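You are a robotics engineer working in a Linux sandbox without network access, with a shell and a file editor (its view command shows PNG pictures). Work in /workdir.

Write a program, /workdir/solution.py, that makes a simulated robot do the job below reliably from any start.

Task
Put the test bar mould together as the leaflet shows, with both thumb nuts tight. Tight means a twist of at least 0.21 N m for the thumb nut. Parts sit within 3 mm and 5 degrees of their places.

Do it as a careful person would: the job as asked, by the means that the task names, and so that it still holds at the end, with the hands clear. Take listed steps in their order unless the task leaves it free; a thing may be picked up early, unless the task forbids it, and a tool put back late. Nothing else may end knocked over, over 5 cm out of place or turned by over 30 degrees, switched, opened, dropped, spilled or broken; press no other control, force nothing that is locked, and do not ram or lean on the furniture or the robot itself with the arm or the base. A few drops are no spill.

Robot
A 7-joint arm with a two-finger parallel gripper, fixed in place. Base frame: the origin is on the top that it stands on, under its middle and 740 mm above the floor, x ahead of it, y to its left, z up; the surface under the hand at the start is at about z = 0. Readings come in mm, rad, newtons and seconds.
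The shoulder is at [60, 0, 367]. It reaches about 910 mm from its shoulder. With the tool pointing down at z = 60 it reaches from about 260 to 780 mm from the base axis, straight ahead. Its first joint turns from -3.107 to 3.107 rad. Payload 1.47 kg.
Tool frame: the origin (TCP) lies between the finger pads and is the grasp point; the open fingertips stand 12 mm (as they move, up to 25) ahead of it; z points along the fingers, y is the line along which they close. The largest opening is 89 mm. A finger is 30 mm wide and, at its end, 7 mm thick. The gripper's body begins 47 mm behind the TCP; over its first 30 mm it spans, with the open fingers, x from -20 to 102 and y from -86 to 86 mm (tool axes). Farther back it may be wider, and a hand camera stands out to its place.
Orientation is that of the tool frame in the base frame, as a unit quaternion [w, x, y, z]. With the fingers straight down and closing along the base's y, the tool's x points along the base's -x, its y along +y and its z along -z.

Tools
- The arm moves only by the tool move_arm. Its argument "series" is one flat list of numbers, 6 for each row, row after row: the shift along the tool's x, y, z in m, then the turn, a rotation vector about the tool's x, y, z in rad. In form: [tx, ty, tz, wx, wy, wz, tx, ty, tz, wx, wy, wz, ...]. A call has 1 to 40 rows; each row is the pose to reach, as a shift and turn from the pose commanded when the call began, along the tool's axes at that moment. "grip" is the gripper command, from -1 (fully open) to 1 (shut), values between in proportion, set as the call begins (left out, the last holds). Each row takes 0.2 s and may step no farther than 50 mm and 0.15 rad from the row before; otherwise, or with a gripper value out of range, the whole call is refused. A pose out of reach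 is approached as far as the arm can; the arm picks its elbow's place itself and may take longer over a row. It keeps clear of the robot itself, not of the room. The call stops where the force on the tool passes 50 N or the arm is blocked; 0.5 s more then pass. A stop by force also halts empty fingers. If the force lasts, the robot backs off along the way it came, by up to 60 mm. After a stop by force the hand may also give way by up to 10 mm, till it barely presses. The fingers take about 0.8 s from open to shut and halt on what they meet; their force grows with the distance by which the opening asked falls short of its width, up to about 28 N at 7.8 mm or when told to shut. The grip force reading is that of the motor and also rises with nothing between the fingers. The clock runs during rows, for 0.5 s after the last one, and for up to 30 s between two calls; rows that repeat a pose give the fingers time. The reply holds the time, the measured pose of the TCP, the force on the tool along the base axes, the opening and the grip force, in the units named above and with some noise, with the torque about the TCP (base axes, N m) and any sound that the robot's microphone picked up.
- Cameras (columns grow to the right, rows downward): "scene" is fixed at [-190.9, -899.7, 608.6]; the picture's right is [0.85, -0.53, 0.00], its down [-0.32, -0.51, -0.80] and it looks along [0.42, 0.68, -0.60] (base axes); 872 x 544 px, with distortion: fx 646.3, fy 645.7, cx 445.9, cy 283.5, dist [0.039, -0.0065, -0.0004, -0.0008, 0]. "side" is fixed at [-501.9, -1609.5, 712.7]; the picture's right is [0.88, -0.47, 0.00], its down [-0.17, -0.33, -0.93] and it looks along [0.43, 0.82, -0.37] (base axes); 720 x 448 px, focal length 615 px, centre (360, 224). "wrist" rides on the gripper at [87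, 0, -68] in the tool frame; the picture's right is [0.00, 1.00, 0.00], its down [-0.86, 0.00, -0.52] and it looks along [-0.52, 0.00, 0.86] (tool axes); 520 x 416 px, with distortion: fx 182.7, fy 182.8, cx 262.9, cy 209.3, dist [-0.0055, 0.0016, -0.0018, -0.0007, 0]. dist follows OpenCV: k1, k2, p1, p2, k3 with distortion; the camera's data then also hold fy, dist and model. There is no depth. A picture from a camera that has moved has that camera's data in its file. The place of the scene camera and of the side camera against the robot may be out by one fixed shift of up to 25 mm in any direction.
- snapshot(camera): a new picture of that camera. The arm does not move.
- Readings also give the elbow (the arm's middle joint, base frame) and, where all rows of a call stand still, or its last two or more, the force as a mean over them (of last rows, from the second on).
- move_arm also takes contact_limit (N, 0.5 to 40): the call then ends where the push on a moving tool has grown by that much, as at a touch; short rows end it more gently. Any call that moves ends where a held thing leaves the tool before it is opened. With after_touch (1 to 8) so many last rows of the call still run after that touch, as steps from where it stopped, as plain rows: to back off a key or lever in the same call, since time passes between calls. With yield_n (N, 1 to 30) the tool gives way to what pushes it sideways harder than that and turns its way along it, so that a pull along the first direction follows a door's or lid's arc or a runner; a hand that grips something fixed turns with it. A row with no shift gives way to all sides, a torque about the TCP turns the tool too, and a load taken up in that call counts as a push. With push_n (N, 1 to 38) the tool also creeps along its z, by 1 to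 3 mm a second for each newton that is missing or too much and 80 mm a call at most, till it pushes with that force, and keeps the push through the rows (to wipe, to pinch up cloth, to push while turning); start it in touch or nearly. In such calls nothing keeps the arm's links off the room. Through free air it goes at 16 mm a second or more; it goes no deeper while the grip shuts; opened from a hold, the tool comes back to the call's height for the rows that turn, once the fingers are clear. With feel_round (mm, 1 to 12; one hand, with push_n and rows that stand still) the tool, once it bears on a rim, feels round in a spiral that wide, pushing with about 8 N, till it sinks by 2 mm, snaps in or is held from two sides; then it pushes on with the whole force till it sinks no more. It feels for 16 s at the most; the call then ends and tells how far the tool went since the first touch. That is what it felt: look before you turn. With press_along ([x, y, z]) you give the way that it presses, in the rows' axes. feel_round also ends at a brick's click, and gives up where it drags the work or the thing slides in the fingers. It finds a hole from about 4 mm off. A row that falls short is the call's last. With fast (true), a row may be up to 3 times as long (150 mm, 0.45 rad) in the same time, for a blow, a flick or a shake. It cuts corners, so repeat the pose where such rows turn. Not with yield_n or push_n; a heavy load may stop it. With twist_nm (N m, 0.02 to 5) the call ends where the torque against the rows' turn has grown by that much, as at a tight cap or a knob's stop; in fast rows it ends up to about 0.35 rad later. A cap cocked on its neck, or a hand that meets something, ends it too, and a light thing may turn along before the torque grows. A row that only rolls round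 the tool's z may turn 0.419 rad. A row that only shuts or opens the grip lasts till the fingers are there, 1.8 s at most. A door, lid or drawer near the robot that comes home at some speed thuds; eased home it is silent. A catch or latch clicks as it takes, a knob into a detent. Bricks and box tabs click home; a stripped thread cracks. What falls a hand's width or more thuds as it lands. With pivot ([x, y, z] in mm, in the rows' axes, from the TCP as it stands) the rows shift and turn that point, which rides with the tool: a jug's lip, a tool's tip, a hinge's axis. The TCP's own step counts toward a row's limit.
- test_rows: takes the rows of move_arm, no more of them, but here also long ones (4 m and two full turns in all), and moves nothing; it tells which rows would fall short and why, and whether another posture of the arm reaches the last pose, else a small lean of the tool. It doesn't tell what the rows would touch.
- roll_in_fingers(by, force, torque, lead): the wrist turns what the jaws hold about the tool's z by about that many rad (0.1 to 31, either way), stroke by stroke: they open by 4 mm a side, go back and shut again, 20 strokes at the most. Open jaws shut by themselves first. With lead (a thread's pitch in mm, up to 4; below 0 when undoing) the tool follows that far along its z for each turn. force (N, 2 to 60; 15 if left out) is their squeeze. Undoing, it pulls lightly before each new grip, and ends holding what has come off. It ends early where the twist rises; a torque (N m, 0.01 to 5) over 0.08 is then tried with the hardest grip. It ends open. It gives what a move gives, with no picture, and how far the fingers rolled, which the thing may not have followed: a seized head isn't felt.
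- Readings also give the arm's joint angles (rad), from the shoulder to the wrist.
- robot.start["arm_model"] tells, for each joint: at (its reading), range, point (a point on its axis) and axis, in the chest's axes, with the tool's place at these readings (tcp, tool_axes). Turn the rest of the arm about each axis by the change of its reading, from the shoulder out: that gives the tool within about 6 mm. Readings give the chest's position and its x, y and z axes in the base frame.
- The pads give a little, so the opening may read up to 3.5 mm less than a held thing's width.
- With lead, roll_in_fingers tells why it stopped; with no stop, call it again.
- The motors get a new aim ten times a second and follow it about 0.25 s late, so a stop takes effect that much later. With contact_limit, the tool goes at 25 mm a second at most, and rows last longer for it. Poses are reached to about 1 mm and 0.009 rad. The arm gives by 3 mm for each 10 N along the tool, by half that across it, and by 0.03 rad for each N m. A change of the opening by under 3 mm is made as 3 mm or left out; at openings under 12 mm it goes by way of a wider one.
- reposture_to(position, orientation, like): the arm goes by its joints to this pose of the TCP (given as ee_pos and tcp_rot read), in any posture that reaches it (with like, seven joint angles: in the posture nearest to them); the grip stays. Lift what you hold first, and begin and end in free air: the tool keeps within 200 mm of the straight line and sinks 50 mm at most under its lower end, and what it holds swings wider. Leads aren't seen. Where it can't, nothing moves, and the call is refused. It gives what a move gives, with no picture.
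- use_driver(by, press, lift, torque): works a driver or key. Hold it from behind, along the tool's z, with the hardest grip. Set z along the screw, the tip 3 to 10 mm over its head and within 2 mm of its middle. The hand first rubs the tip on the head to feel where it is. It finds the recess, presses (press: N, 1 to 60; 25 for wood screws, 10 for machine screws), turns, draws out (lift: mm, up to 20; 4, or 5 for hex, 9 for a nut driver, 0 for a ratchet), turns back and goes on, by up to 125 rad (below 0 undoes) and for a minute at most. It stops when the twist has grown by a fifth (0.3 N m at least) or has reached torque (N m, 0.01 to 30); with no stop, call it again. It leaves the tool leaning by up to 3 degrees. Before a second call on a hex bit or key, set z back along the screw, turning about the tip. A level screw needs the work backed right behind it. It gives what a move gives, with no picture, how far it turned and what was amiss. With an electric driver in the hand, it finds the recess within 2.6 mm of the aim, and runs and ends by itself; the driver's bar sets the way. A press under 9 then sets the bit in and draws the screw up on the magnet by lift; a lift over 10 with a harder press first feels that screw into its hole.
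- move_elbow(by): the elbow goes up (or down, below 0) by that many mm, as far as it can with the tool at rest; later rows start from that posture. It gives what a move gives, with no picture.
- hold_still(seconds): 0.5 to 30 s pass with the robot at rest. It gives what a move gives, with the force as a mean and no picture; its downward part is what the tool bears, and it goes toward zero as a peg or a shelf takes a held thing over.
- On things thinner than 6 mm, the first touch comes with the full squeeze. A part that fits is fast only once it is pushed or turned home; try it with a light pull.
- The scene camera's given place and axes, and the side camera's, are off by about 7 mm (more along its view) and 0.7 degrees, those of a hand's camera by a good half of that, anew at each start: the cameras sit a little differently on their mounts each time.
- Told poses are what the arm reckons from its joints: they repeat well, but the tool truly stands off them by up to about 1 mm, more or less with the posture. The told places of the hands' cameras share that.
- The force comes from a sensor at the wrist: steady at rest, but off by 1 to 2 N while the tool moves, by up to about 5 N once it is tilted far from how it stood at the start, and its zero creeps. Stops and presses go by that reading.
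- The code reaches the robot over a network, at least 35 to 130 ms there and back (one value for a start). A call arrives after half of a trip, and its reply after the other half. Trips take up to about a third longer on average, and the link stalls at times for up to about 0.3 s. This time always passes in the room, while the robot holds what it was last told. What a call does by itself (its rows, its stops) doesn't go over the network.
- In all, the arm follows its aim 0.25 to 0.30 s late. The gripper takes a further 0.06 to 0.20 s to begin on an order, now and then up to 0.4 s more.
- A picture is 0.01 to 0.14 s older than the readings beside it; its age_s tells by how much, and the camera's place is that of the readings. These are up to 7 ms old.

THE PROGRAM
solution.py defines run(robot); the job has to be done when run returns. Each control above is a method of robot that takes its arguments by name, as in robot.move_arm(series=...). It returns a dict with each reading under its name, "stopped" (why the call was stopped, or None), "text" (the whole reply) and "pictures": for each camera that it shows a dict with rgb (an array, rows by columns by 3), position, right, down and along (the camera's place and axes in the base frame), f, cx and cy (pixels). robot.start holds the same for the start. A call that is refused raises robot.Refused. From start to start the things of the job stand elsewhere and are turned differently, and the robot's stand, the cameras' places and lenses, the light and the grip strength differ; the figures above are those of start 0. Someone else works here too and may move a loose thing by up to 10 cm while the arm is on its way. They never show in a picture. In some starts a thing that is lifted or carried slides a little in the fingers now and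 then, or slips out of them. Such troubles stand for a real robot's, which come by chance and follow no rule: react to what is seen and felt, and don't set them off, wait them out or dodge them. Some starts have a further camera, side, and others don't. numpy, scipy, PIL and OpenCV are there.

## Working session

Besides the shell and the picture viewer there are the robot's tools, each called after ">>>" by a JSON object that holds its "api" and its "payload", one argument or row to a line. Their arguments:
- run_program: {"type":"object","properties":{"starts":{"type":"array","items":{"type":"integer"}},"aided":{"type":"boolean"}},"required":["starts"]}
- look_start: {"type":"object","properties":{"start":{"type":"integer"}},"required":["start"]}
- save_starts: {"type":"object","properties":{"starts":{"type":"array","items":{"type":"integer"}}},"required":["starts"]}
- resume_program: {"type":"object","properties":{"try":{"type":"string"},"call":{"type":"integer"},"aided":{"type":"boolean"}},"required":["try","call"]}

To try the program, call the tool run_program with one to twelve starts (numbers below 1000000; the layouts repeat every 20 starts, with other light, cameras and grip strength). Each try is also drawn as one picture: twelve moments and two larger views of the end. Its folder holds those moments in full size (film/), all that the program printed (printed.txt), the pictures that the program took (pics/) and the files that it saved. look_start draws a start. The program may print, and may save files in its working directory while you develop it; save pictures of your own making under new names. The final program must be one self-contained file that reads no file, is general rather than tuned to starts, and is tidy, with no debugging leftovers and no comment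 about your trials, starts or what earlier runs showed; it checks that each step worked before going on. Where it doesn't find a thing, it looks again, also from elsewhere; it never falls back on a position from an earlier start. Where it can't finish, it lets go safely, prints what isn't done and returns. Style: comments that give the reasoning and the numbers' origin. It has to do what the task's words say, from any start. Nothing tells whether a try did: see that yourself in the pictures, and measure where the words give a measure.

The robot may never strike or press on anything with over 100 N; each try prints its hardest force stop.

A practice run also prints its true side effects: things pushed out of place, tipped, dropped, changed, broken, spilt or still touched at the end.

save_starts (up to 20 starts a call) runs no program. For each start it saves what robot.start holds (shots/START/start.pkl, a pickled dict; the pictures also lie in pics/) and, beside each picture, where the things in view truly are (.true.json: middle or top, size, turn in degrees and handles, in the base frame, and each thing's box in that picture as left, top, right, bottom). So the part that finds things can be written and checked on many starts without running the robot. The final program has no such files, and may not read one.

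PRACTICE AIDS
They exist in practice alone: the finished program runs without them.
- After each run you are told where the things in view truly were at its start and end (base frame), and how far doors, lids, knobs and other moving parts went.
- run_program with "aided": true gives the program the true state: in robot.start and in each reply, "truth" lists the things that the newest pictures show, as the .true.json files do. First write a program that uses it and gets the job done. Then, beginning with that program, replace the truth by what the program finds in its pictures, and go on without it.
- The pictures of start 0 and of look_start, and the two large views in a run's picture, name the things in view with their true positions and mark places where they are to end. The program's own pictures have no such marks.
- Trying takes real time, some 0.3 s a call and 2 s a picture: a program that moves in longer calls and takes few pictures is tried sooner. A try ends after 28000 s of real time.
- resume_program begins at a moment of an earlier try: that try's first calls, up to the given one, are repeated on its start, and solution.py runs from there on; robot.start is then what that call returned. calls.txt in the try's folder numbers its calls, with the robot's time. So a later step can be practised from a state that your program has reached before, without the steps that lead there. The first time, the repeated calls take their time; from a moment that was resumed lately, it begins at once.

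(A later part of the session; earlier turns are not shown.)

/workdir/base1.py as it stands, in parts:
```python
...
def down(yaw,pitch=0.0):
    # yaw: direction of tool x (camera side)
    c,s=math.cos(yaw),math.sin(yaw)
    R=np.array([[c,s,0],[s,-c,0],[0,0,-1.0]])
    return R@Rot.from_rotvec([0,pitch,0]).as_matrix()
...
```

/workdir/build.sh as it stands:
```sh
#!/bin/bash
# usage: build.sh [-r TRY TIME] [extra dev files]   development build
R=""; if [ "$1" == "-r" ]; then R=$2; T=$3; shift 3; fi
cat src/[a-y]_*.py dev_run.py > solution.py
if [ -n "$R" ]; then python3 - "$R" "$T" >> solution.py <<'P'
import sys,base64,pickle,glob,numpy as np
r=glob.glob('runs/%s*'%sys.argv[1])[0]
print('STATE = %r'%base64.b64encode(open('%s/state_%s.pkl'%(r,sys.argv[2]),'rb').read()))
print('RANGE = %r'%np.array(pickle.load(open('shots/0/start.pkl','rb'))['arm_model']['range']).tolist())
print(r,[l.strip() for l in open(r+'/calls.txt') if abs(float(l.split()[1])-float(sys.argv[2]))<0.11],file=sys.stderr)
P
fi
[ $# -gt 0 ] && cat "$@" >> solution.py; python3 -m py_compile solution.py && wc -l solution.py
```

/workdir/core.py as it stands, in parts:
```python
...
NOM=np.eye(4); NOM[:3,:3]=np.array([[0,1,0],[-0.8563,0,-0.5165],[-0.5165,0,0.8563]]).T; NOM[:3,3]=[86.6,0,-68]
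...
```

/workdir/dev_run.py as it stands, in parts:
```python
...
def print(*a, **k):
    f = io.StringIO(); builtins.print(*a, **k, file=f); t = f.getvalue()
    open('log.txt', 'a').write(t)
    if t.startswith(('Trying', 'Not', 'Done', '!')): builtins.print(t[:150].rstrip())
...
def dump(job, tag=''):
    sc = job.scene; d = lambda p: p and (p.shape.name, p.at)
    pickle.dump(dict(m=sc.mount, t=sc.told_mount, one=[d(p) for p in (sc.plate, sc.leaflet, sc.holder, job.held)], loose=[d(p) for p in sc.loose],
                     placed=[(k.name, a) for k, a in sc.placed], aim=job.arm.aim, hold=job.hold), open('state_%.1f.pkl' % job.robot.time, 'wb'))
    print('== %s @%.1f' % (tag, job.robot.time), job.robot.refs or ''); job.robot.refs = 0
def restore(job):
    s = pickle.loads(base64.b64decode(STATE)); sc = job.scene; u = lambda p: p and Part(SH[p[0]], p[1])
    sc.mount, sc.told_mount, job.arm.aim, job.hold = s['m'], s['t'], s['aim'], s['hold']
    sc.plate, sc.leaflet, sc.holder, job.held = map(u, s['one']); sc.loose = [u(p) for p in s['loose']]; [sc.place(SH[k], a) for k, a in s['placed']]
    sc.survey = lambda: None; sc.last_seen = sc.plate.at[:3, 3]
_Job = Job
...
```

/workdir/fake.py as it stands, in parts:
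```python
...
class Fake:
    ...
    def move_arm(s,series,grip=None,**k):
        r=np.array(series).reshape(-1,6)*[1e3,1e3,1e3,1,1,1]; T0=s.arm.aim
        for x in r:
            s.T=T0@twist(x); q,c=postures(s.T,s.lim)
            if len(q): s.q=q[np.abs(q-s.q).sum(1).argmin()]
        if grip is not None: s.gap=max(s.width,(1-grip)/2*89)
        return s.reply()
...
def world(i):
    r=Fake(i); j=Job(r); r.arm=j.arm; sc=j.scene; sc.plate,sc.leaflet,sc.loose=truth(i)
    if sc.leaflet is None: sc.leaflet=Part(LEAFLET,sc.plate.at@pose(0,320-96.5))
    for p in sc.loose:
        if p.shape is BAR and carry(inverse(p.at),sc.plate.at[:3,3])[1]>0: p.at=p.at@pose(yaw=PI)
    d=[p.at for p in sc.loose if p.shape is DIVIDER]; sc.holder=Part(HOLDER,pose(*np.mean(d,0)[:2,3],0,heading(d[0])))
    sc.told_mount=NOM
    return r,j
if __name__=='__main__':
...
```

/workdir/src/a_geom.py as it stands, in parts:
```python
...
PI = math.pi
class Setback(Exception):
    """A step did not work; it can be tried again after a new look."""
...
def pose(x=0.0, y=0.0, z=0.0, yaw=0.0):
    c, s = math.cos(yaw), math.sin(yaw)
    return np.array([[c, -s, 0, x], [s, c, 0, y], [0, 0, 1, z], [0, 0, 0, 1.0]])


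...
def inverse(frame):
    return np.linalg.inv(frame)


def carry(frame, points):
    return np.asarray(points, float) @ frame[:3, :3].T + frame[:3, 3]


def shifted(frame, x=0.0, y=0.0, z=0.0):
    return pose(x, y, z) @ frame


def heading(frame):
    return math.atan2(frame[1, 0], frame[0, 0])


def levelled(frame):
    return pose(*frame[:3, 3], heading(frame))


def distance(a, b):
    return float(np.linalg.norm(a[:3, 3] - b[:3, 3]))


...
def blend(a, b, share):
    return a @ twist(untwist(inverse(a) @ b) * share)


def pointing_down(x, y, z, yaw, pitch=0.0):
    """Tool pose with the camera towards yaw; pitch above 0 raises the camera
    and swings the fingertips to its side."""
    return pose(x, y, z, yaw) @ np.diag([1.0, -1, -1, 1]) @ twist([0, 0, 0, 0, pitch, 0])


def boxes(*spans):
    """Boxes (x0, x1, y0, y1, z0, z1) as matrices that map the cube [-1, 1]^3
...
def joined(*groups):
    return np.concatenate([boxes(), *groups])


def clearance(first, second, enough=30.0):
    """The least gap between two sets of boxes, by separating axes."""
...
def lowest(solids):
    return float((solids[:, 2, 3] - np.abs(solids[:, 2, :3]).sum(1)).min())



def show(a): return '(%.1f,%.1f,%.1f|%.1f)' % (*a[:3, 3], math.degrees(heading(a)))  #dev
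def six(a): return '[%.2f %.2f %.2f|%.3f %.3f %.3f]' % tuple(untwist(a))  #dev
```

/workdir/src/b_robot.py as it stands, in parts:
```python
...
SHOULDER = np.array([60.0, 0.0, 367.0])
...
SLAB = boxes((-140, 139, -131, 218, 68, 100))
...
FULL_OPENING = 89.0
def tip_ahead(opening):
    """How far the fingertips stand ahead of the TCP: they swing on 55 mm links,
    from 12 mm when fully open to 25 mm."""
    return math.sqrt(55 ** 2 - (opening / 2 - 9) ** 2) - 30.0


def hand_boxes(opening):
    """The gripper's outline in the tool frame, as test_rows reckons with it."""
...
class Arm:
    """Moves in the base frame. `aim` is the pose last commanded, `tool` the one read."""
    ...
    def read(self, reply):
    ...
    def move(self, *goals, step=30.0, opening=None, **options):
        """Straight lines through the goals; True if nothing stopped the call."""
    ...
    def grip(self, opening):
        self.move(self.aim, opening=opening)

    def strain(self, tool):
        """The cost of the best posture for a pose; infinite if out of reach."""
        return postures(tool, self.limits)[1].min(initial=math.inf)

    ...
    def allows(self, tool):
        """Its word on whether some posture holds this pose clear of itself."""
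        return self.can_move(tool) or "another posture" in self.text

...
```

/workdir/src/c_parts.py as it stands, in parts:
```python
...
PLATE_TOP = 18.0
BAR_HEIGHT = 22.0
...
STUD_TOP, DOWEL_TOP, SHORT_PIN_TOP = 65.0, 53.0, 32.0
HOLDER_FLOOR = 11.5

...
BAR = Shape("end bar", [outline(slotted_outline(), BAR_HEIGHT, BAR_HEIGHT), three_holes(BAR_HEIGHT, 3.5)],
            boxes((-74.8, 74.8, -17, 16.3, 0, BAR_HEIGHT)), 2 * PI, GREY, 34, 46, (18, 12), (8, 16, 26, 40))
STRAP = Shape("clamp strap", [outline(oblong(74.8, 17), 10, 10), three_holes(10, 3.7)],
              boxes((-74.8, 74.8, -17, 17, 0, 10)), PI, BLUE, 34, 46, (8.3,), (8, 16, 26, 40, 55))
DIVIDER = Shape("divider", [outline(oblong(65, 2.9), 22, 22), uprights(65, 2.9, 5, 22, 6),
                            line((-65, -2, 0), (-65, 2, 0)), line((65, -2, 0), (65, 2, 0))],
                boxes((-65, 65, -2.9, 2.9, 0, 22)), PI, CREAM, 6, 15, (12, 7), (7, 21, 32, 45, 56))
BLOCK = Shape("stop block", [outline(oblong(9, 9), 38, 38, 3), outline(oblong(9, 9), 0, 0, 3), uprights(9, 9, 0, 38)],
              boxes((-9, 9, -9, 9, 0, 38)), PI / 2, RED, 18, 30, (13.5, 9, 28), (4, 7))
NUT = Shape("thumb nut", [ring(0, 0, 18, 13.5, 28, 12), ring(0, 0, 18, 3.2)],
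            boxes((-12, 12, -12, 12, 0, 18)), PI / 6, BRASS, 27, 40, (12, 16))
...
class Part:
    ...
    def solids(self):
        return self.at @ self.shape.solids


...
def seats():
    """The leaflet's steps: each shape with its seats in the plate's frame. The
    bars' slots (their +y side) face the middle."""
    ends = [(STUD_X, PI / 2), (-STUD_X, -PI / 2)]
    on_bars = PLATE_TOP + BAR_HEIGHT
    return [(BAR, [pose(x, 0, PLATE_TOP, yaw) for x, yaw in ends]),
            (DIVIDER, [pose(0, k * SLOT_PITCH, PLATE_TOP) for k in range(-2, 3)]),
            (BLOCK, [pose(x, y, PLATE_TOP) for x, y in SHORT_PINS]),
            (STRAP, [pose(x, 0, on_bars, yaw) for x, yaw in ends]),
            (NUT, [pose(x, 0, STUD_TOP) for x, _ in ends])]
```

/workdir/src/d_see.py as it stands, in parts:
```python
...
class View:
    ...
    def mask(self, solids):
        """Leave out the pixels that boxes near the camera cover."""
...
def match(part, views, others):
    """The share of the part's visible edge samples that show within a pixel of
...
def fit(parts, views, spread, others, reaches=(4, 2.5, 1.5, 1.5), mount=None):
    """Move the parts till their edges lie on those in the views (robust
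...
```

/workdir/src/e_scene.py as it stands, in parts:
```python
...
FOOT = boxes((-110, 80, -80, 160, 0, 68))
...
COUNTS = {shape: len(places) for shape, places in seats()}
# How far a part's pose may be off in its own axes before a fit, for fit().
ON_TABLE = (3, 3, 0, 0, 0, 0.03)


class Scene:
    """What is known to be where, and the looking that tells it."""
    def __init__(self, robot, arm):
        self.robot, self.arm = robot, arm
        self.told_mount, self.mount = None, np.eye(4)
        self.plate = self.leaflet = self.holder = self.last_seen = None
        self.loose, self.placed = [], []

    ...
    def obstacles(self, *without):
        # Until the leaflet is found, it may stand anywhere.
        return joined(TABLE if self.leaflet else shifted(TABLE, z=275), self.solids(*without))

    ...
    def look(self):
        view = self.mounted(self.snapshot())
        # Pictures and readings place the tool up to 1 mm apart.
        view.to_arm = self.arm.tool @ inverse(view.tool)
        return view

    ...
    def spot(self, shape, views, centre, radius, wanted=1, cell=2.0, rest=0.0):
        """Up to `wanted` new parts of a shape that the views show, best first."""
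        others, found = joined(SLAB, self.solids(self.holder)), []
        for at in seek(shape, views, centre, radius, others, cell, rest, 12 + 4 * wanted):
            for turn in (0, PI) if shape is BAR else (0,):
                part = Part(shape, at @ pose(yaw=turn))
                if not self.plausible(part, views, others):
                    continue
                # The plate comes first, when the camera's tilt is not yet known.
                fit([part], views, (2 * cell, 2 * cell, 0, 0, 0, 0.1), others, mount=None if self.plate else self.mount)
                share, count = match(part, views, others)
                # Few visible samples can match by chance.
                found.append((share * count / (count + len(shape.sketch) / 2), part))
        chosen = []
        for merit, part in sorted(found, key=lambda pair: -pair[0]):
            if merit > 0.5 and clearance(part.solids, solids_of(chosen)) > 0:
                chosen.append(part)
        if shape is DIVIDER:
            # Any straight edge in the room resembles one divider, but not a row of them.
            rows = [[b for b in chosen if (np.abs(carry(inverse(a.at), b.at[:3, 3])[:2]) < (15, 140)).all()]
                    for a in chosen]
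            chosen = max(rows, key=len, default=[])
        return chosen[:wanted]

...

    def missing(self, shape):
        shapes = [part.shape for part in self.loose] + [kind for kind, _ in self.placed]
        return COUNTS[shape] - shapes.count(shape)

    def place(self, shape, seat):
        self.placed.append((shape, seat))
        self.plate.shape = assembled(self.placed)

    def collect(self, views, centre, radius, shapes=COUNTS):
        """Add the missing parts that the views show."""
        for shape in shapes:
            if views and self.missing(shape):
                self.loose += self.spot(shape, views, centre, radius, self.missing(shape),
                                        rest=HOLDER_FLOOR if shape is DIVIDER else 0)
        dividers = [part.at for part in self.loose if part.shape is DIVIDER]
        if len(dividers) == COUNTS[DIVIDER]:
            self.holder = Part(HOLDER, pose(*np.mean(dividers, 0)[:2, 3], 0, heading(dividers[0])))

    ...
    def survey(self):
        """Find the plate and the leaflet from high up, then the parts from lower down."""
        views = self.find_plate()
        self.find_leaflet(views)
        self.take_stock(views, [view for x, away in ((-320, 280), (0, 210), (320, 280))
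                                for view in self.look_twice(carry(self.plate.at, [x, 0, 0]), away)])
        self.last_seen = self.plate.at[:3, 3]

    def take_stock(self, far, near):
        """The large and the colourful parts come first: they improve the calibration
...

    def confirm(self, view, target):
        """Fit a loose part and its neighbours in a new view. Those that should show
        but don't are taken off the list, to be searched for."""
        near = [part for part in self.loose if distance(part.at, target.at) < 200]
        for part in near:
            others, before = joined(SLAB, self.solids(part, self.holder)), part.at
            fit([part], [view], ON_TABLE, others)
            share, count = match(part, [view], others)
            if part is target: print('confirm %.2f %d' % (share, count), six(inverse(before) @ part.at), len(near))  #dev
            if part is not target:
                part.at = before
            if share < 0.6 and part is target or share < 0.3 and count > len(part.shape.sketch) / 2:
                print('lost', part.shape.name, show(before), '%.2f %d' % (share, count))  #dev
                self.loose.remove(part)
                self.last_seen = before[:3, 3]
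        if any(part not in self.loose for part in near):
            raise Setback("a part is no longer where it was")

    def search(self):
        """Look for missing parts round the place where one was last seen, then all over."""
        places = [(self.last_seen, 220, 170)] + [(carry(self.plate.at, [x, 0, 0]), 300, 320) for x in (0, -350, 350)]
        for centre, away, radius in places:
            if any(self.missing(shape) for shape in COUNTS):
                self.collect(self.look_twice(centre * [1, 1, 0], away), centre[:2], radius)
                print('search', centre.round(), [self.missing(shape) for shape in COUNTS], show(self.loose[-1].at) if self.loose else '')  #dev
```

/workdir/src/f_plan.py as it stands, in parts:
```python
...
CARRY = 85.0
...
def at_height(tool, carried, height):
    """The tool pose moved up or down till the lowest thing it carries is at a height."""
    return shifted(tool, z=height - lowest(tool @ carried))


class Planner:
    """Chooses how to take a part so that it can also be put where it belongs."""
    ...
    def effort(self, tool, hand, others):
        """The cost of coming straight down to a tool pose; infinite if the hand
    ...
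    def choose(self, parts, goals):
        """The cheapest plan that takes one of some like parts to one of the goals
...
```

```bash
cd /workdir && python3 - <<'E'
p='src/b_robot.py'; s=open(p).read()
s=s.replace('''    def strain(self''','''    def feel(self, radius, push):
        """Press straight down and feel round for a hole."""
        self.read(self.robot.move_arm(series=[0.0] * 18, push_n=push, feel_round=radius,
                                      press_along=(-self.aim[2, :3]).tolist()))
        self.aim = self.tool

    def roll(self, **options):
        """Turn what is between the fingers; gives how far they rolled."""
        reply = self.robot.roll_in_fingers(**options)
        self.read(reply)
        self.aim = self.tool
        return reply["fingers rolled"]

    def strain(self''')
open(p,'w').write(s)

p='src/c_parts.py'; s=open(p).read()
s=s.replace("(NUT, [pose(x, 0, STUD_TOP) for x, _ in ends])]","(NUT, [pose(x, 0, STRAP_TOP) for x, _ in ends])]")
s=s.replace("HOLDER_FLOOR = 11.5","STRAP_TOP = 50.0\n# A nut slips over its stud till it is this far above the strap; there its M6 thread begins.\nTHREAD_LENGTH, THREAD_PITCH = 6.0, 1.0\nHOLDER_FLOOR = 11.5")
open(p,'w').write(s)

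p='src/f_plan.py'; s=open(p).read()
s+='''
    def spare_places(self, part):
        """Free places to set a part down at, as goals: in the strips beside the
        plate where the parts were laid out, and within easy reach."""
        plate, others, goals = self.scene.plate.at, joined(FOOT, self.scene.solids(part)), []
        for x, y in itertools.product(range(-480, 481, 40), (-50, 0, 50, 100)):
            at = plate @ pose(x, y)
            room = part.shape.length / 2 + 30
            reach = math.hypot(*(at[:2, 3] - SHOULDER[:2]))
            if 260 < reach < 640 and clearance(at @ boxes((-room, room, -room, room, 0, 40)), others) > 0:
                goals.append((abs(reach - 400) / 100, pose(x, y)))
        goals.sort(key=lambda goal: goal[0])
        return [(cost, at @ pose(yaw=yaw)) for cost, at in goals[:3] for yaw in np.arange(0, part.shape.period, PI / 4)]

    def drag(self, part):
        """For a flat part beyond the fingers' grasp: the pose, in its frame, of the
        shut fingers leaning out with a corner on its top, and the shift to draw it by."""
        hand, others, options = hand_boxes(0), self.scene.solids(part), []
        out = part.at[:2, 3] - SHOULDER[:2]
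        bearing, length = math.atan2(out[1], out[0]), max(50.0, np.linalg.norm(out) - 640)
        for offset, pitch, turn in itertools.product((0, 25, -25, 45, -45), (0, 0.4, 0.7, 0.9, 1.05), (0, 0.3, -0.3)):
            tool = (pointing_down(*carry(part.at, [offset, 0, part.shape.height]), bearing, pitch)
                    @ pose(15 * (pitch > 0), 0, -tip_ahead(0)))
            shift = -length * np.array([math.cos(bearing + turn), math.sin(bearing + turn)])
            room = min(clearance(shifted(part.solids, *shift * share), others) for share in (0.3, 0.6, 1))
            cost = self.effort(tool, hand, others) + self.effort(shifted(tool, *shift), hand, others)
            options.append((cost + (offset / 40) ** 2 + abs(turn) + (30 - room) / 5, tool, shift))
        for cost, tool, shift in sorted(options, key=lambda option: option[0]):
            if cost < math.inf and self.arm.allows(tool):
                return inverse(part.at) @ tool, shift
        raise Setback("the %s is out of reach" % part.shape.name)
'''
open(p,'w').write(s)

p='src/e_scene.py'; s=open(p).read()
s=s.replace('''        if shape is DIVIDER:
            # Any straight edge in the room resembles one divider, but not a row of them.
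            rows = [[b for b in chosen if (np.abs(carry(inverse(a.at), b.at[:3, 3])[:2]) < (15, 140)).all()]
                    for a in chosen]
''','''        if shape is DIVIDER:
            # Any straight edge in the room resembles one divider, but not a row of them.
            rows = [[b for b in chosen if (np.abs(carry(inverse(a.at), b.at[:3, 3])[:2]) < (15, 140)).all()]
                    for a in self.lying(DIVIDER) or chosen]
''')
s=s.replace('''    def missing(self, shape):
        shapes = [part.shape for part in self.loose] + [kind for kind, _ in self.placed]
        return COUNTS[shape] - shapes.count(shape)
''','''    def lying(self, shape):
        return [part for part in self.loose if part.shape is shape]

    def missing(self, shape):
        return COUNTS[shape] - len(self.lying(shape)) - sum(kind is shape for kind, _ in self.placed)
''')
s=s.replace('''        dividers = [part.at for part in self.loose if part.shape is DIVIDER]
''','''        if views and self.lying(DIVIDER) and self.missing(DIVIDER):
            self.loose += self.spot(DIVIDER, views, self.lying(DIVIDER)[0].at[:2, 3], 140, self.missing(DIVIDER),
                                    rest=HOLDER_FLOOR)
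        dividers = [part.at for part in self.lying(DIVIDER)]
''')
s=s.replace('''            fit([part], [view], ON_TABLE, others)
            share, count = match(part, [view], others)
            if part is target''','''            fit([part], [view], spread, others)
            share, count = match(part, [view], others)
            if part is target''')
s=s.replace("def confirm(self, view, target):","def confirm(self, view, target, spread=ON_TABLE):")
s=s.replace("if share < 0.6 and part is target","if share < 0.55 and part is target")
s+='''
    def mould_in(self, views):
        """The mould's pose as the last of some views has it."""
        mould, others = Part(self.plate.shape, self.plate.at), joined(SLAB, self.solids(self.plate))
        fit([mould], views, AS_SEEN, others)
        share, count = match(mould, views[-1:], others)
        print('plate', six(inverse(self.plate.at) @ mould.at), '%.2f %d' % (share, count))  #dev
        return mould.at

    def sits(self, shape, seat):
        """Whether a new picture shows a part at a pose in the plate's frame."""
        view = self.look()
        expected = self.mould_in([view]) @ seat
        part, others = Part(shape, expected), joined(SLAB, self.solids())
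        fit([part], [view], (1, 1, 1, 0.005, 0.005, 0.02), others)
        share, count = match(part, [view], others)
        print('sits', shape.name, six(inverse(expected) @ part.at), '%.2f %d' % (share, count))  #dev
        return share > 0.5 and distance(part.at, expected) < 2.5
'''
s=s.replace('''ON_TABLE = (3, 3, 0, 0, 0, 0.03)
''','''ON_TABLE = (3, 3, 0, 0, 0, 0.03)
# From close by, the arm's errors also seem to lift and tilt things a little.
AS_SEEN = (3, 3, 1.5, 0.004, 0.004, 0.02)
''')
open(p,'w').write(s)
E
cat > src/g_job.py <<'E'

# ------------------------------------------------------------------- the job

# How far a held part may seem off in its own axes: the camera's place is good to
# about 1 mm, and the part can slide and swing between the pads.
IN_HAND = (2, 1.5, 1, 0.002, 0.03, 0.003)
# The height at which each kind first meets the mould on its way down.
ENTRY = {BAR: STUD_TOP, STRAP: STUD_TOP, NUT: STUD_TOP, DIVIDER: PLATE_TOP + BAR_HEIGHT,
         BLOCK: PLATE_TOP + BAR_HEIGHT}
# Chamfers catch an error of about a millimetre. If a part does not go in, it is
# tried again, then turned a little, then that much to each side.
NUDGES = ([pose(), pose(), pose(yaw=0.015), pose(yaw=-0.015)]
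          + [pose(1.3 * math.cos(a), 1.3 * math.sin(a)) for a in (0, PI, PI / 2, -PI / 2)])
# Forces in N: a first touch, and a push that beats the friction on a pin.
TOUCH, PUSH = 5.0, 13.0
# The task asks for 0.21 N m; half as much again covers the sensor's error.
NUT_TORQUE = 0.32


class Job:
    def __init__(self, robot):
        self.robot = robot
        self.arm = Arm(robot)
        self.scene = Scene(robot, self.arm)
        self.planner = Planner(self.arm, self.scene)
        self.held = self.hold = None

    def load(self):
        """The held part's boxes in the tool frame."""
        return inverse(self.hold) @ self.held.shape.solids if self.held else boxes()

    def carried(self):
        return joined(hand_boxes(self.arm.opening), self.load())

    def travel(self, tool, descend=True):
        """Go to the carrying height over a tool pose."""
        self.arm.travel(at_height(tool, self.carried(), CARRY), self.load(), self.scene.obstacles(self.held),
                        tool if descend else None)

    def rise(self):
        """Straight up to the carrying height, by way of a side step if the slab is above."""
        carried, start = self.carried(), self.arm.aim
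        top = at_height(start, carried, max(CARRY, lowest(start @ carried)))
        for reach, way in itertools.product((0, 25, 50, 90), np.arange(8) * PI / 4):
            x, y = reach * math.cos(way), reach * math.sin(way)
            low = shifted(start, z=27)
            corners = [low, shifted(low, x, y), shifted(top, x, y)]
            steps = [blend(a, b, k / 4) for a, b in zip(corners, corners[1:]) for k in range(5)]
            if all(clearance(t @ self.load(), SLAB) > 4 for t in steps) if self.held else True:
                return self.arm.move(*(corners if reach else [top]), step=15)

    def lower(self, target, force):
        """Down to a little under a tool pose, till the push has grown by a force;
        gives how far short of the pose that was."""
        self.arm.move(shifted(target, z=-1.5), step=2, contact_limit=force)
        return self.arm.tool[2, 3] - target[2, 3]

    def come_over(self, part, hold):
        """Go over a loose part, look at it, and give the tool pose of a hold on it."""
        planned = part.at @ hold
        self.travel(planned)
        view = self.scene.look()
        self.scene.confirm(view, part)
        if distance(planned, part.at @ hold) > 5:
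            raise Setback("the %s lies differently than planned for" % part.shape.name)
        target = view.to_arm @ part.at @ hold
        self.arm.move(at_height(target, self.carried(), CARRY), at_height(target, self.carried(), 50), step=15)
        return target

    def take(self, plan):
        """Pick a part up. It is looked at from above and again between the open
        fingers, since someone may move it while the hand is on its way."""
        arm, scene, (part, start, hold, _) = self.arm, self.scene, plan
        shape, part.at = part.shape, start
        if not arm.move(self.come_over(part, hold), step=5, contact_limit=6):
            print(arm.stopped)  #dev
            raise Setback("the fingers did not get round the %s" % shape.name)
        view, start = scene.look(), part.at
        scene.confirm(view, part, AS_SEEN)
        held_at = inverse(part.at) @ view.tool
        part.at = pose(*part.at[:2, 3], start[2, 3], heading(part.at))
        if np.abs(held_at[:2, 3] - hold[:2, 3]).max() > 3.5:
            raise Setback("the %s has shifted" % shape.name)
        arm.grip(0)
        print('grip %.1f' % arm.opening, arm.force, six(inverse(hold) @ held_at))  #dev
        if abs(arm.opening - shape.width) > 3.5:
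            arm.grip(shape.opening)
            raise Setback("the fingers missed the %s" % shape.name)
        # Closing centres the part and squares it to the pads.
        self.held, self.hold = part, shifted(hold, *(held_at[:3, 3] - hold[:3, 3]) * [1, 0, 1])
        scene.loose.remove(part)
        self.rise()

    def look_in_hand(self):
        """A picture that tells the held part's place between the fingers."""
        part, view = self.held, self.scene.look()
        if abs(self.arm.opening - part.shape.width) > 3.5:
            raise Setback("the %s has left the fingers" % part.shape.name)
        part.at = view.tool @ inverse(self.hold)
        old = part.at  #dev
        fit([part], [view], IN_HAND, boxes())
        self.hold = inverse(part.at) @ view.tool
        print('hand', six(inverse(old) @ part.at), '%.2f %d' % match(part, [view], boxes()), end=' ')  #dev
        view.mask(part.solids)
        return view

    def measure(self, views):
        """Add a picture to those of this visit to the mould, and give the mould's
        pose as the arm would reach it."""
        views.append(self.look_in_hand() if self.held else self.scene.look())
        return views[-1].to_arm @ self.scene.mould_in([views[0], views[-1]][:len(views)])

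    def approach(self, goal, hold, views):
        """Go over a pose in the plate's frame. The first look is from over the plate's
        middle, where edges show on both sides, and a little farther from the robot,
        where the arm has more room."""
        aside = self.scene.plate.at @ shifted(goal, x=-goal[0, 3]) @ hold
        outward = aside[:2, 3] - SHOULDER[:2]
        self.travel(shifted(aside, *(25 * outward / np.linalg.norm(outward))), descend=False)
        plate = self.measure(views)
        self.travel(plate @ goal @ (self.hold if self.held else hold))
        return plate

    def insert(self, goal, seat):
        """Lower the held part to a pose in the plate's frame, at or over its seat."""
        arm, shape, views = self.arm, self.held.shape, []
        depth = ENTRY[shape] - goal[2, 3]
        # After a stop, the hand eases off by up to 2.5 mm.
        near = min(4, depth / 2.4)
        over = pose(z=depth + 5) @ goal
        plate = self.approach(goal, self.hold, views)
        for nudge in NUDGES:
            arm.move(plate @ over @ self.hold, step=10)
            plate = self.measure(views)
            arm.move(plate @ pose(z=-2) @ over @ nudge @ self.hold)
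            target = plate @ goal @ nudge @ self.hold
            short = self.lower(target, TOUCH)
            print('down short %.1f' % short, arm.force, six(inverse(plate @ goal) @ arm.tool @ inverse(self.hold)), bool(arm.stopped))  #dev
            # Feeling round is for a part on the rim: one on a pin would drag the plate.
            # It also pushes on to the very end, where the hand may have no room.
            if short > max(near, depth - 2.5) and (shape is NUT or distance(goal, seat) < 1):
                arm.feel(3, PUSH - 3)
                target[:2, 3], short = arm.tool[:2, 3], arm.tool[2, 3] - target[2, 3]
                print('feel short %.1f' % short, arm.force, six(inverse(plate @ goal) @ arm.tool @ inverse(self.hold)), arm.stopped and arm.stopped[:60])  #dev
            if near < short < depth - 2.5:
                short = self.lower(target, PUSH)
                print('push short %.1f' % short, arm.force, six(inverse(plate @ goal) @ arm.tool @ inverse(self.hold)), bool(arm.stopped))  #dev
            if short < near:
                return
        raise Setback("the %s did not go in" % shape.name)

    def release(self):
        self.arm.grip(self.held.shape.opening)
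        self.held = None
        self.rise()

    def set_down(self, at):
        """Put the held part on the table, to take it again in another way."""
        part = self.held
        self.travel(at @ self.hold)
        self.look_in_hand()
        self.arm.move(shifted(at @ self.hold, z=15), step=15)
        if self.lower(at @ self.hold, TOUCH) > 4:
            raise Setback("the %s met something on its way to the table" % part.shape.name)
        part.at = at
        self.scene.loose.append(part)
        self.release()

    def drag(self, part):
        """Draw a flat part nearer, with a fingertip on its top."""
        arm = self.arm
        arm.grip(0)
        hold, shift = self.planner.drag(part)
        print('drag', show(part.at), six(hold), shift.round())  #dev
        if self.lower(shifted(self.come_over(part, hold), z=-3), TOUCH) < 7:
            # The arm gives about 2 mm under the 9 N or so that hold the part.
            pressing = shifted(arm.aim, z=-2.5)
            arm.move(pressing)
            print('press', show(arm.tool), arm.force)  #dev
            arm.move(shifted(pressing, *shift), step=8)
            print('drawn', show(arm.tool), arm.force, arm.stopped)  #dev
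        self.rise()
        arm.grip(FULL_OPENING)
        self.scene.lose(part, shifted(part.at, *shift))

    def fetch(self, shape, goals):
        """Take a part so that it can go to one of the goals, and give that goal. One
        that lies badly for this is first moved to a better place."""
        for _ in range(4):
            self.scene.search()
            parts = self.scene.lying(shape)
            if not parts:
                raise Setback("no %s was found" % shape.name)
            self.arm.grip(shape.opening)
            plan = self.planner.choose(parts, goals)
            if plan:
                self.take(plan)
                return plan.goal
            plan = shape is not DIVIDER and self.planner.choose(parts, self.planner.spare_places(parts[0]))
            if plan:
                self.take(plan)
                self.set_down(self.scene.plate.at @ plan.goal)
            elif shape in (BAR, STRAP):
                self.drag(min(parts, key=lambda part: np.linalg.norm(part.at[:3, 3] - SHOULDER)))
            else:
                break
        raise Setback("no way was found to take the %s" % shape.name)

    def fill(self, shape, seat):
        """Bring a part to its seat. A nut is let go where its thread begins, and a
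        divider may be let go part way in if the slab leaves the hand no room."""
        lifts = {NUT: [THREAD_LENGTH], DIVIDER: [0, 4, 8, 12, 15]}.get(shape, [0])
        goals = [(z / 3, pose(z=z) @ seat) for z in lifts]
        for _ in range(6):
            try:
                if not self.held:
                    goal = self.fetch(shape, goals)
                self.insert(goal, seat)
                self.release()
                if not self.scene.sits(shape, goals[0][1]): print('! not seen at its seat', shape.name)  #dev
                self.scene.place(shape, seat)
                return
            except Setback as trouble:
                print("Trying again:", trouble)
                dump(self, 'setback')  #dev
                self.recover()
        raise Setback("a %s could not be put in" % shape.name)

    def recover(self):
        if self.held:
            self.arm.grip(0)
            if abs(self.arm.opening - self.held.shape.width) > 3.5:
                self.scene.last_seen = (self.arm.tool @ inverse(self.hold))[:3, 3]
                print('! dropped', self.held.shape.name, self.scene.last_seen.round())  #dev
                self.held = None
        self.rise()

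    def tighten(self, seat):
        """Screw a nut down. The fingers stand upright round its knurl, with their tips
        2 mm over its underside, and follow the thread."""
        arm, scene, views = self.arm, self.scene, []
        arm.grip(NUT.opening)
        holds_round = [pointing_down(0, 0, THREAD_LENGTH + 2 + tip_ahead(NUT.width), yaw) for yaw in np.arange(12) * PI / 6]
        hold = min(holds_round, key=lambda hold: self.planner.effort(
            scene.plate.at @ seat @ hold, hand_boxes(NUT.opening), scene.solids()))
        self.travel(scene.plate.at @ seat @ hold)
        target = self.measure(views) @ seat
        target = levelled(target) @ hold
        arm.move(shifted(target, z=20), step=10)
        if not arm.move(target, step=3, contact_limit=TOUCH):
            raise Setback("the fingers did not get round the nut")
        rolled = 0
        for _ in range(3):
            rolled += arm.roll(by=31, force=15, torque=NUT_TORQUE, lead=THREAD_PITCH)
            print('roll %.1f' % rolled, show(arm.tool), arm.joints.round(1), arm.opening, arm.stopped)  #dev
            if arm.stopped:
                break
        self.rise()
        if not scene.sits(NUT, seat): print('! nut not seen down')  #dev

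    def assemble(self):
        scene = self.scene
        scene.survey()
        for shape, places in seats():
            # Seats near the robot are the hardest, so they get the choice of parts.
            for seat in sorted(places, key=lambda at: (scene.plate.at @ at)[0, 3]):
                if any(k is shape and distance(at, seat) < 5 for k, at in scene.placed): continue  #dev
                dump(self, shape.name)  #dev
                self.fill(shape, seat)
                if shape is NUT:
                    self.tighten(seat)
        print("Done.")


def run(robot):
    job = Job(robot)
    try:
        job.assemble()
    except Setback as trouble:
        print("Not done:", trouble)
    except SystemExit:  #dev
        pass  #dev
E
python3 - <<'E'
p='/workdir/src/e_scene.py'; s=open(p).read()
s=s.replace('''                self.loose.remove(part)
                self.last_seen = before[:3, 3]
''','''                self.lose(part, before)
''')
s=s.replace('''    def search(self):''','''    def lose(self, part, near):
        self.loose.remove(part)
        self.last_seen = near[:3, 3]

    def search(self):''')
open(p,'w').write(s)
E
./build.sh; cat > t17.py <<'E'
from fake import *
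for i,shape in ((5,STRAP),(11,STRAP),(19,STRAP),(17,BLOCK)):
    r,j=world(i); sc=j.scene; t=time.time()
    for s,places in seats():
        if s is shape: break
        sc.loose=[p for p in sc.loose if p.shape is not s]
        for a in places: sc.place(s,a)
    P=sorted(sc.lying(shape),key=lambda p:np.linalg.norm(p.at[:2,3]-SHOULDER[:2]))
    part=P[-1] if shape is STRAP else P[0]
    for p in P:
        if p is not part: sc.loose.remove(p)
    pl=j.planner.choose([part],[(0,places[0])]); t1=time.time()-t
    sp=j.planner.spare_places(part); pl2=j.planner.choose([part],sp)
    print(i,bool(pl),len(sp),bool(pl2),round(t1),round(time.time()-t))
    if not pl2: h,s=j.planner.drag(part); print(six(inverse(pointing_down(0,0,0,0))@h),s,j.arm.strain(part.at@h))
E
python3 t17.py
```

```text
1493 solution.py
5 False 0 False 1 1
[0.77 4.08 -38.22|0.612 0.508 -1.676] [-160.765   73.518] 0.8785406063587249
11 False 0 False 1 1
[1.74 3.77 -38.22|0.697 0.446 -1.909] [-186.82    29.608] 1.6242327727384827
19 False 0 False 1 1
[26.28 3.95 -38.22|0.655 0.477 -1.796] [-160.402   85.621] 0.7854044633143008
plan 11.4 (83.0,-157.0,0.0|-128.0) [14.82 0.00 -38.78|0.000 -0.700 0.000] (480.0,50.0,0.0|45.0) 0
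17 False 6 True 2 19
```

```bash
cd /workdir && python3 - <<'E'
p='src/f_plan.py'; s=open(p).read()
a=s.index("    def spare_places"); b=s.index("    def drag")
s=s[:a]+'''    def spare_places(self, part):
        """Free places within easy reach to set a part down at, as goals. Those
        between the places where things were found are sure to be on the table."""
        scene, goals = self.scene, []
        others = joined(FOOT, scene.solids(part))
        for (a, b), yaw in itertools.product(itertools.combinations_with_replacement(scene.first_places, 2),
                                             np.arange(0, min(PI, part.shape.period), PI / 4)):
            at = pose(*(a + b) / 2, 0, yaw)
            reach, room = math.hypot(*(at[:2, 3] - SHOULDER[:2])), clearance(at @ part.shape.solids, others, 60)
            if room > 25:
                goals.append((abs(reach - 420) / 100 + (60 - room) / 20, inverse(scene.plate.at) @ at))
        return sorted(goals, key=lambda goal: goal[0])[:8]

'''+s[b:]
open(p,'w').write(s)
p='src/e_scene.py'; s=open(p).read()
s=s.replace("self.loose, self.placed = [], []","self.loose, self.placed, self.first_places = [], [], []")
s=s.replace("        self.last_seen = self.plate.at[:3, 3]\n","        self.last_seen = self.plate.at[:3, 3]\n        self.first_places = [part.at[:2, 3] for part in [self.plate, *self.loose]]\n")
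open(p,'w').write(s)
p='dev_run.py'; s=open(p).read()
s=s.replace("aim=job.arm.aim,","aim=job.arm.aim, fp=sc.first_places,")
s=s.replace("sc.survey = lambda: None;","sc.survey = lambda: None; sc.first_places = s.get('fp', []);")
open(p,'w').write(s)
p='fake.py'; s=open(p).read()
s=s.replace("    sc.told_mount=NOM\n","    sc.told_mount=NOM; sc.first_places=[p.at[:2,3] for p in [sc.plate,*sc.loose]]\n")
open(p,'w').write(s)
E
./build.sh; python3 t17.py
```

```text
1494 solution.py
5 False 8 False 2 13
[0.77 4.08 -38.22|0.612 0.508 -1.676] [-160.765   73.518] 0.8785406063587249
11 False 8 False 2 12
[1.74 3.77 -38.22|0.697 0.446 -1.909] [-186.82    29.608] 1.6242327727384827
19 False 8 False 1 10
[26.28 3.95 -38.22|0.655 0.477 -1.796] [-160.402   85.621] 0.7854044633143008
plan 11.6 (83.0,-157.0,0.0|-128.0) [14.82 0.00 -38.78|0.000 -0.700 0.000] (-230.5,0.0,0.0|180.0) 0
17 False 8 True 4 31
```

>>> {"api": "run_program", "payload": {
  "starts": [7,8,5,17],
  "aided": true
}}

```text
start 7: the program ran to its end; ended at 584 s after 437 calls; force stops 0; side effects: mould divider4 is still touched; picture: runs/023_start7/film.png
truly, at the start (base frame, mm): slotted end bar middle [201.0, 229.0, 11.0], turned -85.0 degrees; clamp strap middle [236.0, 371.0, 5.0], turned -82.0 degrees; slotted end bar middle [204.0, 306.0, 11.0], turned -86.0 degrees; clamp strap middle [165.0, 439.0, 5.0], turned -96.0 degrees; divider strip middle [247.0, -137.0, 23.0], turned -130.0 degrees; divider strip middle [272.0, -157.0, 23.0], turned -130.0 degrees; divider strip middle [296.0, -178.0, 23.0], turned -130.0 degrees; divider strip middle [321.0, -198.0, 23.0], turned -130.0 degrees; divider strip middle [345.0, -219.0, 23.0], turned -130.0 degrees; stop block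 middle [134.0, -262.0, 19.0], turned -124.0 degrees; stop block middle [121.0, -318.0, 19.0], turned -93.0 degrees; stop block middle [187.0, -319.0, 19.0], turned -94.0 degrees; thumb nut middle [107.0, -372.0, 9.0], turned -114.0 degrees; thumb nut middle [224.0, -405.0, 9.0], turned -64.0 degrees; leaflet middle [514.0, -75.0, 133.0], turned -91.0 degrees; divider holder middle [296.0, -178.0, 10.0], turned -130.0 degrees
truly, at the end (base frame, mm): slotted end bar middle [241.0, 128.0, 29.0], turned 90.0 degrees; clamp strap middle [236.0, 371.0, 5.0], turned -82.0 degrees; slotted end bar middle [240.0, -28.0, 29.0], turned -90.0 degrees; clamp strap middle [165.0, 439.0, 5.0], turned -96.0 degrees; divider strip middle [247.0, -137.0, 23.0], turned -130.0 degrees; divider strip middle [272.0, -157.0, 23.0], turned -130.0 degrees; divider strip middle [188.0, 51.0, 29.0], turned 90.0 degrees; divider strip middle [321.0, -198.0, 23.0], turned -130.0 degrees; divider strip middle [215.0, 52.0, 84.0], turned -90.0 degrees; stop block middle [134.0, -262.0, 19.0], turned -124.0 degrees; stop block middle [121.0, -318.0, 19.0], turned -93.0 degrees; stop block middle [187.0, -319.0, 19.0], turned -94.0 degrees; thumb nut middle [107.0, -372.0, 9.0], turned -114.0 degrees; thumb nut middle [224.0, -405.0, 9.0], turned -64.0 degrees; mould base plate middle [240.0, 50.0, 33.0], turned -90.0 degrees; divider holder middle [296.0, -178.0, 10.0], turned -130.0 degrees
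Trying again: the divider did not go in
Trying again: the divider did not go in
Trying again: the divider did not go in
Trying again: the divider did not go in
Trying again: the divider did not go in
Trying again: the divider did not go in
Not done: a divider could not be put in

start 8: the program ran to its end; ended at 747 s after 413 calls; force stops 2, the hardest at 50 N; side effects: none; picture: runs/023_start8/film.png
truly, at the start (base frame, mm): slotted end bar middle [334.0, 126.0, 11.0], turned -36.0 degrees; clamp strap middle [221.0, 173.0, 5.0], turned -32.0 degrees; slotted end bar middle [196.0, 0.0, 11.0], turned -48.0 degrees; clamp strap middle [173.0, 331.0, 5.0], turned -17.0 degrees; divider strip middle [518.0, -184.0, 23.0], turned -65.0 degrees; divider strip middle [547.0, -170.0, 23.0], turned -65.0 degrees; divider strip middle [575.0, -156.0, 23.0], turned -65.0 degrees; divider strip middle [604.0, -143.0, 23.0], turned -65.0 degrees; divider strip middle [633.0, -129.0, 23.0], turned -65.0 degrees; stop block middle [422.0, -300.0, 19.0], turned -30.0 degrees; stop block middle [619.0, -352.0, 19.0], turned -17.0 degrees; stop block middle [681.0, -85.0, 19.0], turned -41.0 degrees; thumb nut middle [526.0, -348.0, 9.0], turned -67.0 degrees; thumb nut middle [733.0, -307.0, 9.0], turned -81.0 degrees; mould base plate middle [382.0, -42.0, 33.0], turned -45.0 degrees; divider holder middle [575.0, -156.0, 10.0], turned -65.0 degrees
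truly, at the end (base frame, mm): slotted end bar middle [324.0, 10.0, 29.0], turned 136.0 degrees; clamp strap middle [436.0, -96.0, 45.0], turned -44.0 degrees; slotted end bar middle [435.0, -96.0, 29.0], turned -44.0 degrees; clamp strap middle [324.0, 10.0, 45.0], turned 136.0 degrees; divider strip middle [344.0, -80.0, 29.0], turned -44.0 degrees; divider strip middle [361.0, -61.0, 29.0], turned -44.0 degrees; divider strip middle [380.0, -43.0, 29.0], turned -44.0 degrees; divider strip middle [416.0, -6.0, 29.0], turned -44.0 degrees; divider strip middle [397.0, -24.0, 29.0], turned -44.0 degrees; stop block middle [382.0, -62.0, 37.0], turned -134.0 degrees; stop block middle [382.0, -27.0, 37.0], turned 136.0 degrees; stop block middle [381.0, -99.0, 37.0], turned -134.0 degrees; thumb nut middle [324.0, 11.0, 61.0], turned -112.0 degrees; thumb nut middle [435.0, -96.0, 59.0], turned -103.0 degrees; mould base plate middle [380.0, -43.0, 33.0], turned -44.0 degrees; divider holder middle [575.0, -156.0, 10.0], turned -65.0 degrees
Trying again: a part is no longer where it was
Done.

start 5: the program ran to its end; ended at 636 s after 470 calls; force stops 0; side effects: mould divider2 is still touched; picture: runs/023_start5/film.png
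truly, at the start (base frame, mm): slotted end bar middle [692.0, -320.0, 11.0], turned -180.0 degrees; clamp strap middle [758.0, -130.0, 5.0], turned 150.0 degrees; slotted end bar middle [775.0, -309.0, 11.0], turned -173.0 degrees; clamp strap middle [870.0, -105.0, 5.0], turned 162.0 degrees; divider strip middle [322.0, -263.0, 23.0], turned -164.0 degrees; divider strip middle [331.0, -294.0, 23.0], turned -164.0 degrees; divider strip middle [340.0, -325.0, 23.0], turned -164.0 degrees; divider strip middle [348.0, -355.0, 23.0], turned -164.0 degrees; divider strip middle [357.0, -386.0, 23.0], turned -164.0 degrees; stop block middle [185.0, -157.0, 19.0], turned -176.0 degrees; stop block middle [281.0, -157.0, 19.0], turned -169.0 degrees; stop block middle [192.0, -231.0, 19.0], turned 173.0 degrees; thumb nut middle [93.0, -315.0, 9.0], turned -156.0 degrees; thumb nut middle [118.0, -237.0, 9.0], turned 158.0 degrees; divider holder middle [340.0, -325.0, 10.0], turned -164.0 degrees
truly, at the end (base frame, mm): slotted end bar middle [472.0, -240.0, 29.0], turned 180.0 degrees; clamp strap middle [758.0, -130.0, 5.0], turned 150.0 degrees; slotted end bar middle [628.0, -241.0, 29.0], turned 0.0 degrees; clamp strap middle [870.0, -105.0, 5.0], turned 162.0 degrees; divider strip middle [322.0, -263.0, 23.0], turned -164.0 degrees; divider strip middle [551.0, -214.0, 29.0], turned 180.0 degrees; divider strip middle [555.0, -268.0, 89.0], turned -1.0 degrees; divider strip middle [551.0, -240.0, 29.0], turned 180.0 degrees; divider strip middle [550.0, -188.0, 29.0], turned 0.0 degrees; stop block middle [185.0, -157.0, 19.0], turned -176.0 degrees; stop block middle [281.0, -157.0, 19.0], turned -169.0 degrees; stop block middle [192.0, -231.0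, 19.0], turned 173.0 degrees; thumb nut middle [93.0, -315.0, 9.0], turned -156.0 degrees; thumb nut middle [118.0, -237.0, 9.0], turned 158.0 degrees; mould base plate middle [550.0, -240.0, 33.0], turned 180.0 degrees; divider holder middle [340.0, -324.0, 10.0], turned -164.0 degrees
Trying again: the divider did not go in
Trying again: the divider did not go in
Trying again: the divider did not go in
Trying again: the divider did not go in
Trying again: the divider did not go in
Trying again: the divider did not go in
Not done: a divider could not be put in

start 17: the program ran to its end; ended at 1023 s after 566 calls; force stops 0; side effects: mould nut0 is still touched; picture: runs/023_start17/film.png
truly, at the start (base frame, mm): slotted end bar middle [241.0, 296.0, 11.0], turned -97.0 degrees; clamp strap middle [239.0, 465.0, 5.0], turned -97.0 degrees; slotted end bar middle [235.0, 386.0, 11.0], turned -101.0 degrees; clamp strap middle [110.0, 551.0, 5.0], turned -80.0 degrees; divider strip middle [175.0, -78.0, 23.0], turned -72.0 degrees; divider strip middle [206.0, -68.0, 23.0], turned -72.0 degrees; divider strip middle [236.0, -58.0, 23.0], turned -72.0 degrees; divider strip middle [266.0, -48.0, 23.0], turned -72.0 degrees; divider strip middle [297.0, -38.0, 23.0], turned -72.0 degrees; stop block middle [83.0, -157.0, 19.0], turned -128.0 degrees; stop block middle [241.0, -202.0, 19.0], turned -91.0 degrees; stop block middle [287.0, -175.0, 19.0], turned -93.0 degrees; thumb nut middle [74.0, -269.0, 9.0], turned -125.0 degrees; thumb nut middle [259.0, -248.0, 9.0], turned -91.0 degrees; leaflet middle [495.0, 130.0, 133.0], turned -81.0 degrees; mould base plate middle [240.0, 150.0, 33.0], turned -90.0 degrees
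truly, at the end (base frame, mm): slotted end bar middle [237.0, 72.0, 29.0], turned -91.0 degrees; clamp strap middle [240.0, 227.0, 45.0], turned -91.0 degrees; slotted end bar middle [240.0, 227.0, 29.0], turned 89.0 degrees; clamp strap middle [239.0, 72.0, 45.0], turned -91.0 degrees; divider strip middle [290.0, 148.0, 29.0], turned 89.0 degrees; divider strip middle [264.0, 148.0, 29.0], turned 89.0 degrees; divider strip middle [239.0, 150.0, 29.0], turned 89.0 degrees; divider strip middle [213.0, 150.0, 29.0], turned 89.0 degrees; divider strip middle [187.0, 150.0, 29.0], turned 89.0 degrees; stop block middle [251.0, 160.0, 37.0], turned 88.0 degrees; stop block middle [199.0, 110.0, 37.0], turned -1.0 degrees; stop block middle [226.0, 134.0, 37.0], turned -90.0 degrees; thumb nut middle [238.0, 72.0, 62.0], turned -36.0 degrees; thumb nut middle [240.0, 226.0, 59.0], turned -81.0 degrees; mould base plate middle [239.0, 149.0, 33.0], turned -91.0 degrees; divider holder middle [236.0, -58.0, 10.0], turned -72.0 degrees
Trying again: the divider did not go in
Trying again: the divider did not go in
Trying again: a part is no longer where it was
Done.
```

```bash
cd /workdir; for s in 7 5; do echo "--- $s"; awk '/== divider/{n++} {a[n]=a[n]"\n"$0} END{print a[n]}' runs/023_start$s/log.txt | head -24 | cut -c1-165; done
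```

```text
--- 7

== divider @224.7 3
plan 4.1 (345.6,-218.5,11.5|50.1) [8.19 0.00 -43.84|0.000 -0.500 0.000] (0.0,-26.0,18.0|180.0) 0
confirm 1.00 76 [-0.25 0.44 0.00|-0.000 0.000 -0.001] 5
confirm 0.95 76 [-1.48 -0.03 -0.47|0.000 -0.001 0.001] 5
grip 6.0 [-0.8 -1.3 -0.1] [1.18 -0.03 -1.11|-0.001 -0.004 0.002]
hand [-1.02 -0.14 0.04|0.000 0.018 0.001] 0.89 35 plate [-0.53 -0.78 0.94|-0.001 -0.001 -0.002] 0.89 299
hand [0.40 -0.23 1.57|0.000 0.016 0.002] 0.79 34 plate [-0.64 -0.73 1.13|-0.002 0.001 -0.003] 0.87 246
down short 11.0 [-0.4 -0.3  1.2] [0.40 -0.19 11.04|0.002 0.001 0.005] True
push short 10.9 [-0.5 -0.6  0.9] [0.04 0.07 10.95|0.003 0.003 0.004] True
hand [0.53 0.17 0.81|-0.000 -0.006 -0.000] 0.54 35 plate [-0.65 -0.78 1.10|-0.002 0.000 -0.002] 0.88 247
down short 11.7 [-0.6 -0.1  0.8] [0.32 -0.50 11.65|0.003 -0.002 0.004] True
push short 11.7 [-0.5 -0.2  1.3] [0.26 -0.56 11.66|0.002 -0.000 0.004] True
hand [0.25 -0.09 1.33|-0.000 -0.012 0.001] 0.57 32 plate [-0.57 -0.82 0.91|-0.001 -0.001 -0.002] 0.88 248
down short 13.3 [-0.5 -0.3  0.9] [0.11 -0.33 13.27|0.001 -0.001 0.012] True
push short 13.3 [-0.4 -0.6  0.8] [0.11 -0.33 13.27|0.001 -0.001 0.012] True
hand [0.04 -0.05 1.35|0.000 -0.035 0.000] 0.54 28 plate [-0.58 -0.81 0.97|-0.000 -0.000 -0.002] 0.89 243
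down short 15.1 [-0.8 -0.4  1. ] [0.09 0.41 15.06|0.005 0.000 -0.018] True
push short 15.1 [-0.7 -0.7  1. ] [-0.01 0.31 15.06|0.005 0.000 -0.018] True
hand [-0.63 0.16 1.02|-0.000 -0.041 0.001] 0.73 26 plate [-0.65 -0.78 1.04|-0.001 0.000 -0.002] 0.85 243
down short 16.5 [-0.8 -0.6  1.2] [1.99 0.45 16.42|0.004 -0.004 -0.002] True
push short 16.5 [-0.8 -0.4  1.1] [1.91 0.41 16.48|0.005 0.001 -0.003] True
hand [3.09 -0.42 1.93|0.000 -0.048 -0.000] 0.93 15 plate [-0.71 -0.62 0.99|-0.001 0.002 -0.002] 0.87 239
down short 18.6 [-0.8 -0.5  0.8] [-0.46 -0.20 18.52|0.001 -0.003 -0.000] True
--- 5

== divider @254.4 
plan 2.1 (339.7,-325.5,11.5|-163.9) [-0.52 0.00 -41.64|0.000 0.150 0.000] (0.0,26.0,18.0|180.0) 0
confirm 0.97 68 [-2.19 -0.39 -0.00|0.000 -0.000 -0.002] 4
confirm 0.93 76 [-0.47 -0.20 -1.13|0.000 -0.000 -0.002] 4
grip 5.9 [-0.2  0.1  0.3] [-0.20 0.06 -1.44|0.003 0.003 -0.005]
hand [-0.19 0.15 -0.41|0.000 0.011 0.001] 0.93 34 plate [-0.68 0.49 0.70|-0.001 0.001 -0.003] 0.94 205
hand [0.43 -0.04 -0.17|0.000 0.010 0.000] 1.00 34 plate [-0.42 0.62 0.64|-0.001 -0.003 -0.001] 0.98 232
down short 18.2 [-0.2  0.1  0.2] [0.75 0.16 18.19|-0.000 -0.002 0.000] True
push short 7.7 [-0.3  0.3  1.4] [1.73 -0.99 7.71|-0.000 -0.008 0.004] True
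hand [0.24 -0.12 0.11|0.000 -0.017 0.000] 0.87 35 plate [-0.60 0.39 0.50|-0.002 -0.002 -0.002] 0.97 233
down short 8.7 [-0.6 -0.1  1.4] [0.76 0.38 8.71|0.001 -0.003 -0.003] True
push short 7.4 [-1.5  0.1  2.2] [2.12 -0.43 7.42|0.001 -0.009 -0.001] True
hand [-0.55 -0.01 0.34|0.000 -0.019 0.000] 0.94 34 plate [-0.35 0.55 0.67|-0.001 -0.004 -0.001] 0.95 232
down short 9.7 [-0.1  0.2  1.7] [1.46 -0.01 9.72|0.000 -0.007 0.020] True
push short 7.7 [-0.4  0.3  2.2] [1.57 -0.22 7.72|-0.000 -0.007 0.022] True
hand [0.13 -0.10 0.07|-0.000 -0.035 -0.001] 0.92 34 plate [-0.48 0.49 0.53|-0.002 -0.003 -0.001] 0.93 229
down short 10.2 [0.  0.4 1.3] [1.27 -0.35 10.25|-0.005 -0.003 -0.015] True
push short 7.7 [-1.   0.7  2.2] [1.95 -0.01 7.74|0.001 -0.007 -0.013] True
hand [0.96 0.08 0.08|0.000 -0.047 -0.000] 0.94 34 plate [-0.54 0.44 0.53|-0.002 -0.002 -0.001] 0.99 231
down short 10.9 [-0.7  0.6  1.9] [2.96 -0.32 10.95|-0.001 -0.002 0.006] True
push short 6.8 [-0.1  0.3  1.6] [2.51 -0.64 6.83|-0.001 -0.010 0.008] True
hand [-1.18 -0.06 0.98|0.000 -0.018 0.000] 0.81 32 plate [-0.42 0.51 0.45|-0.002 -0.003 -0.001] 0.95 235
down short 9.1 [-0.5  0.5  1. ] [0.27 -0.15 9.05|-0.000 -0.008 -0.000] True
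```

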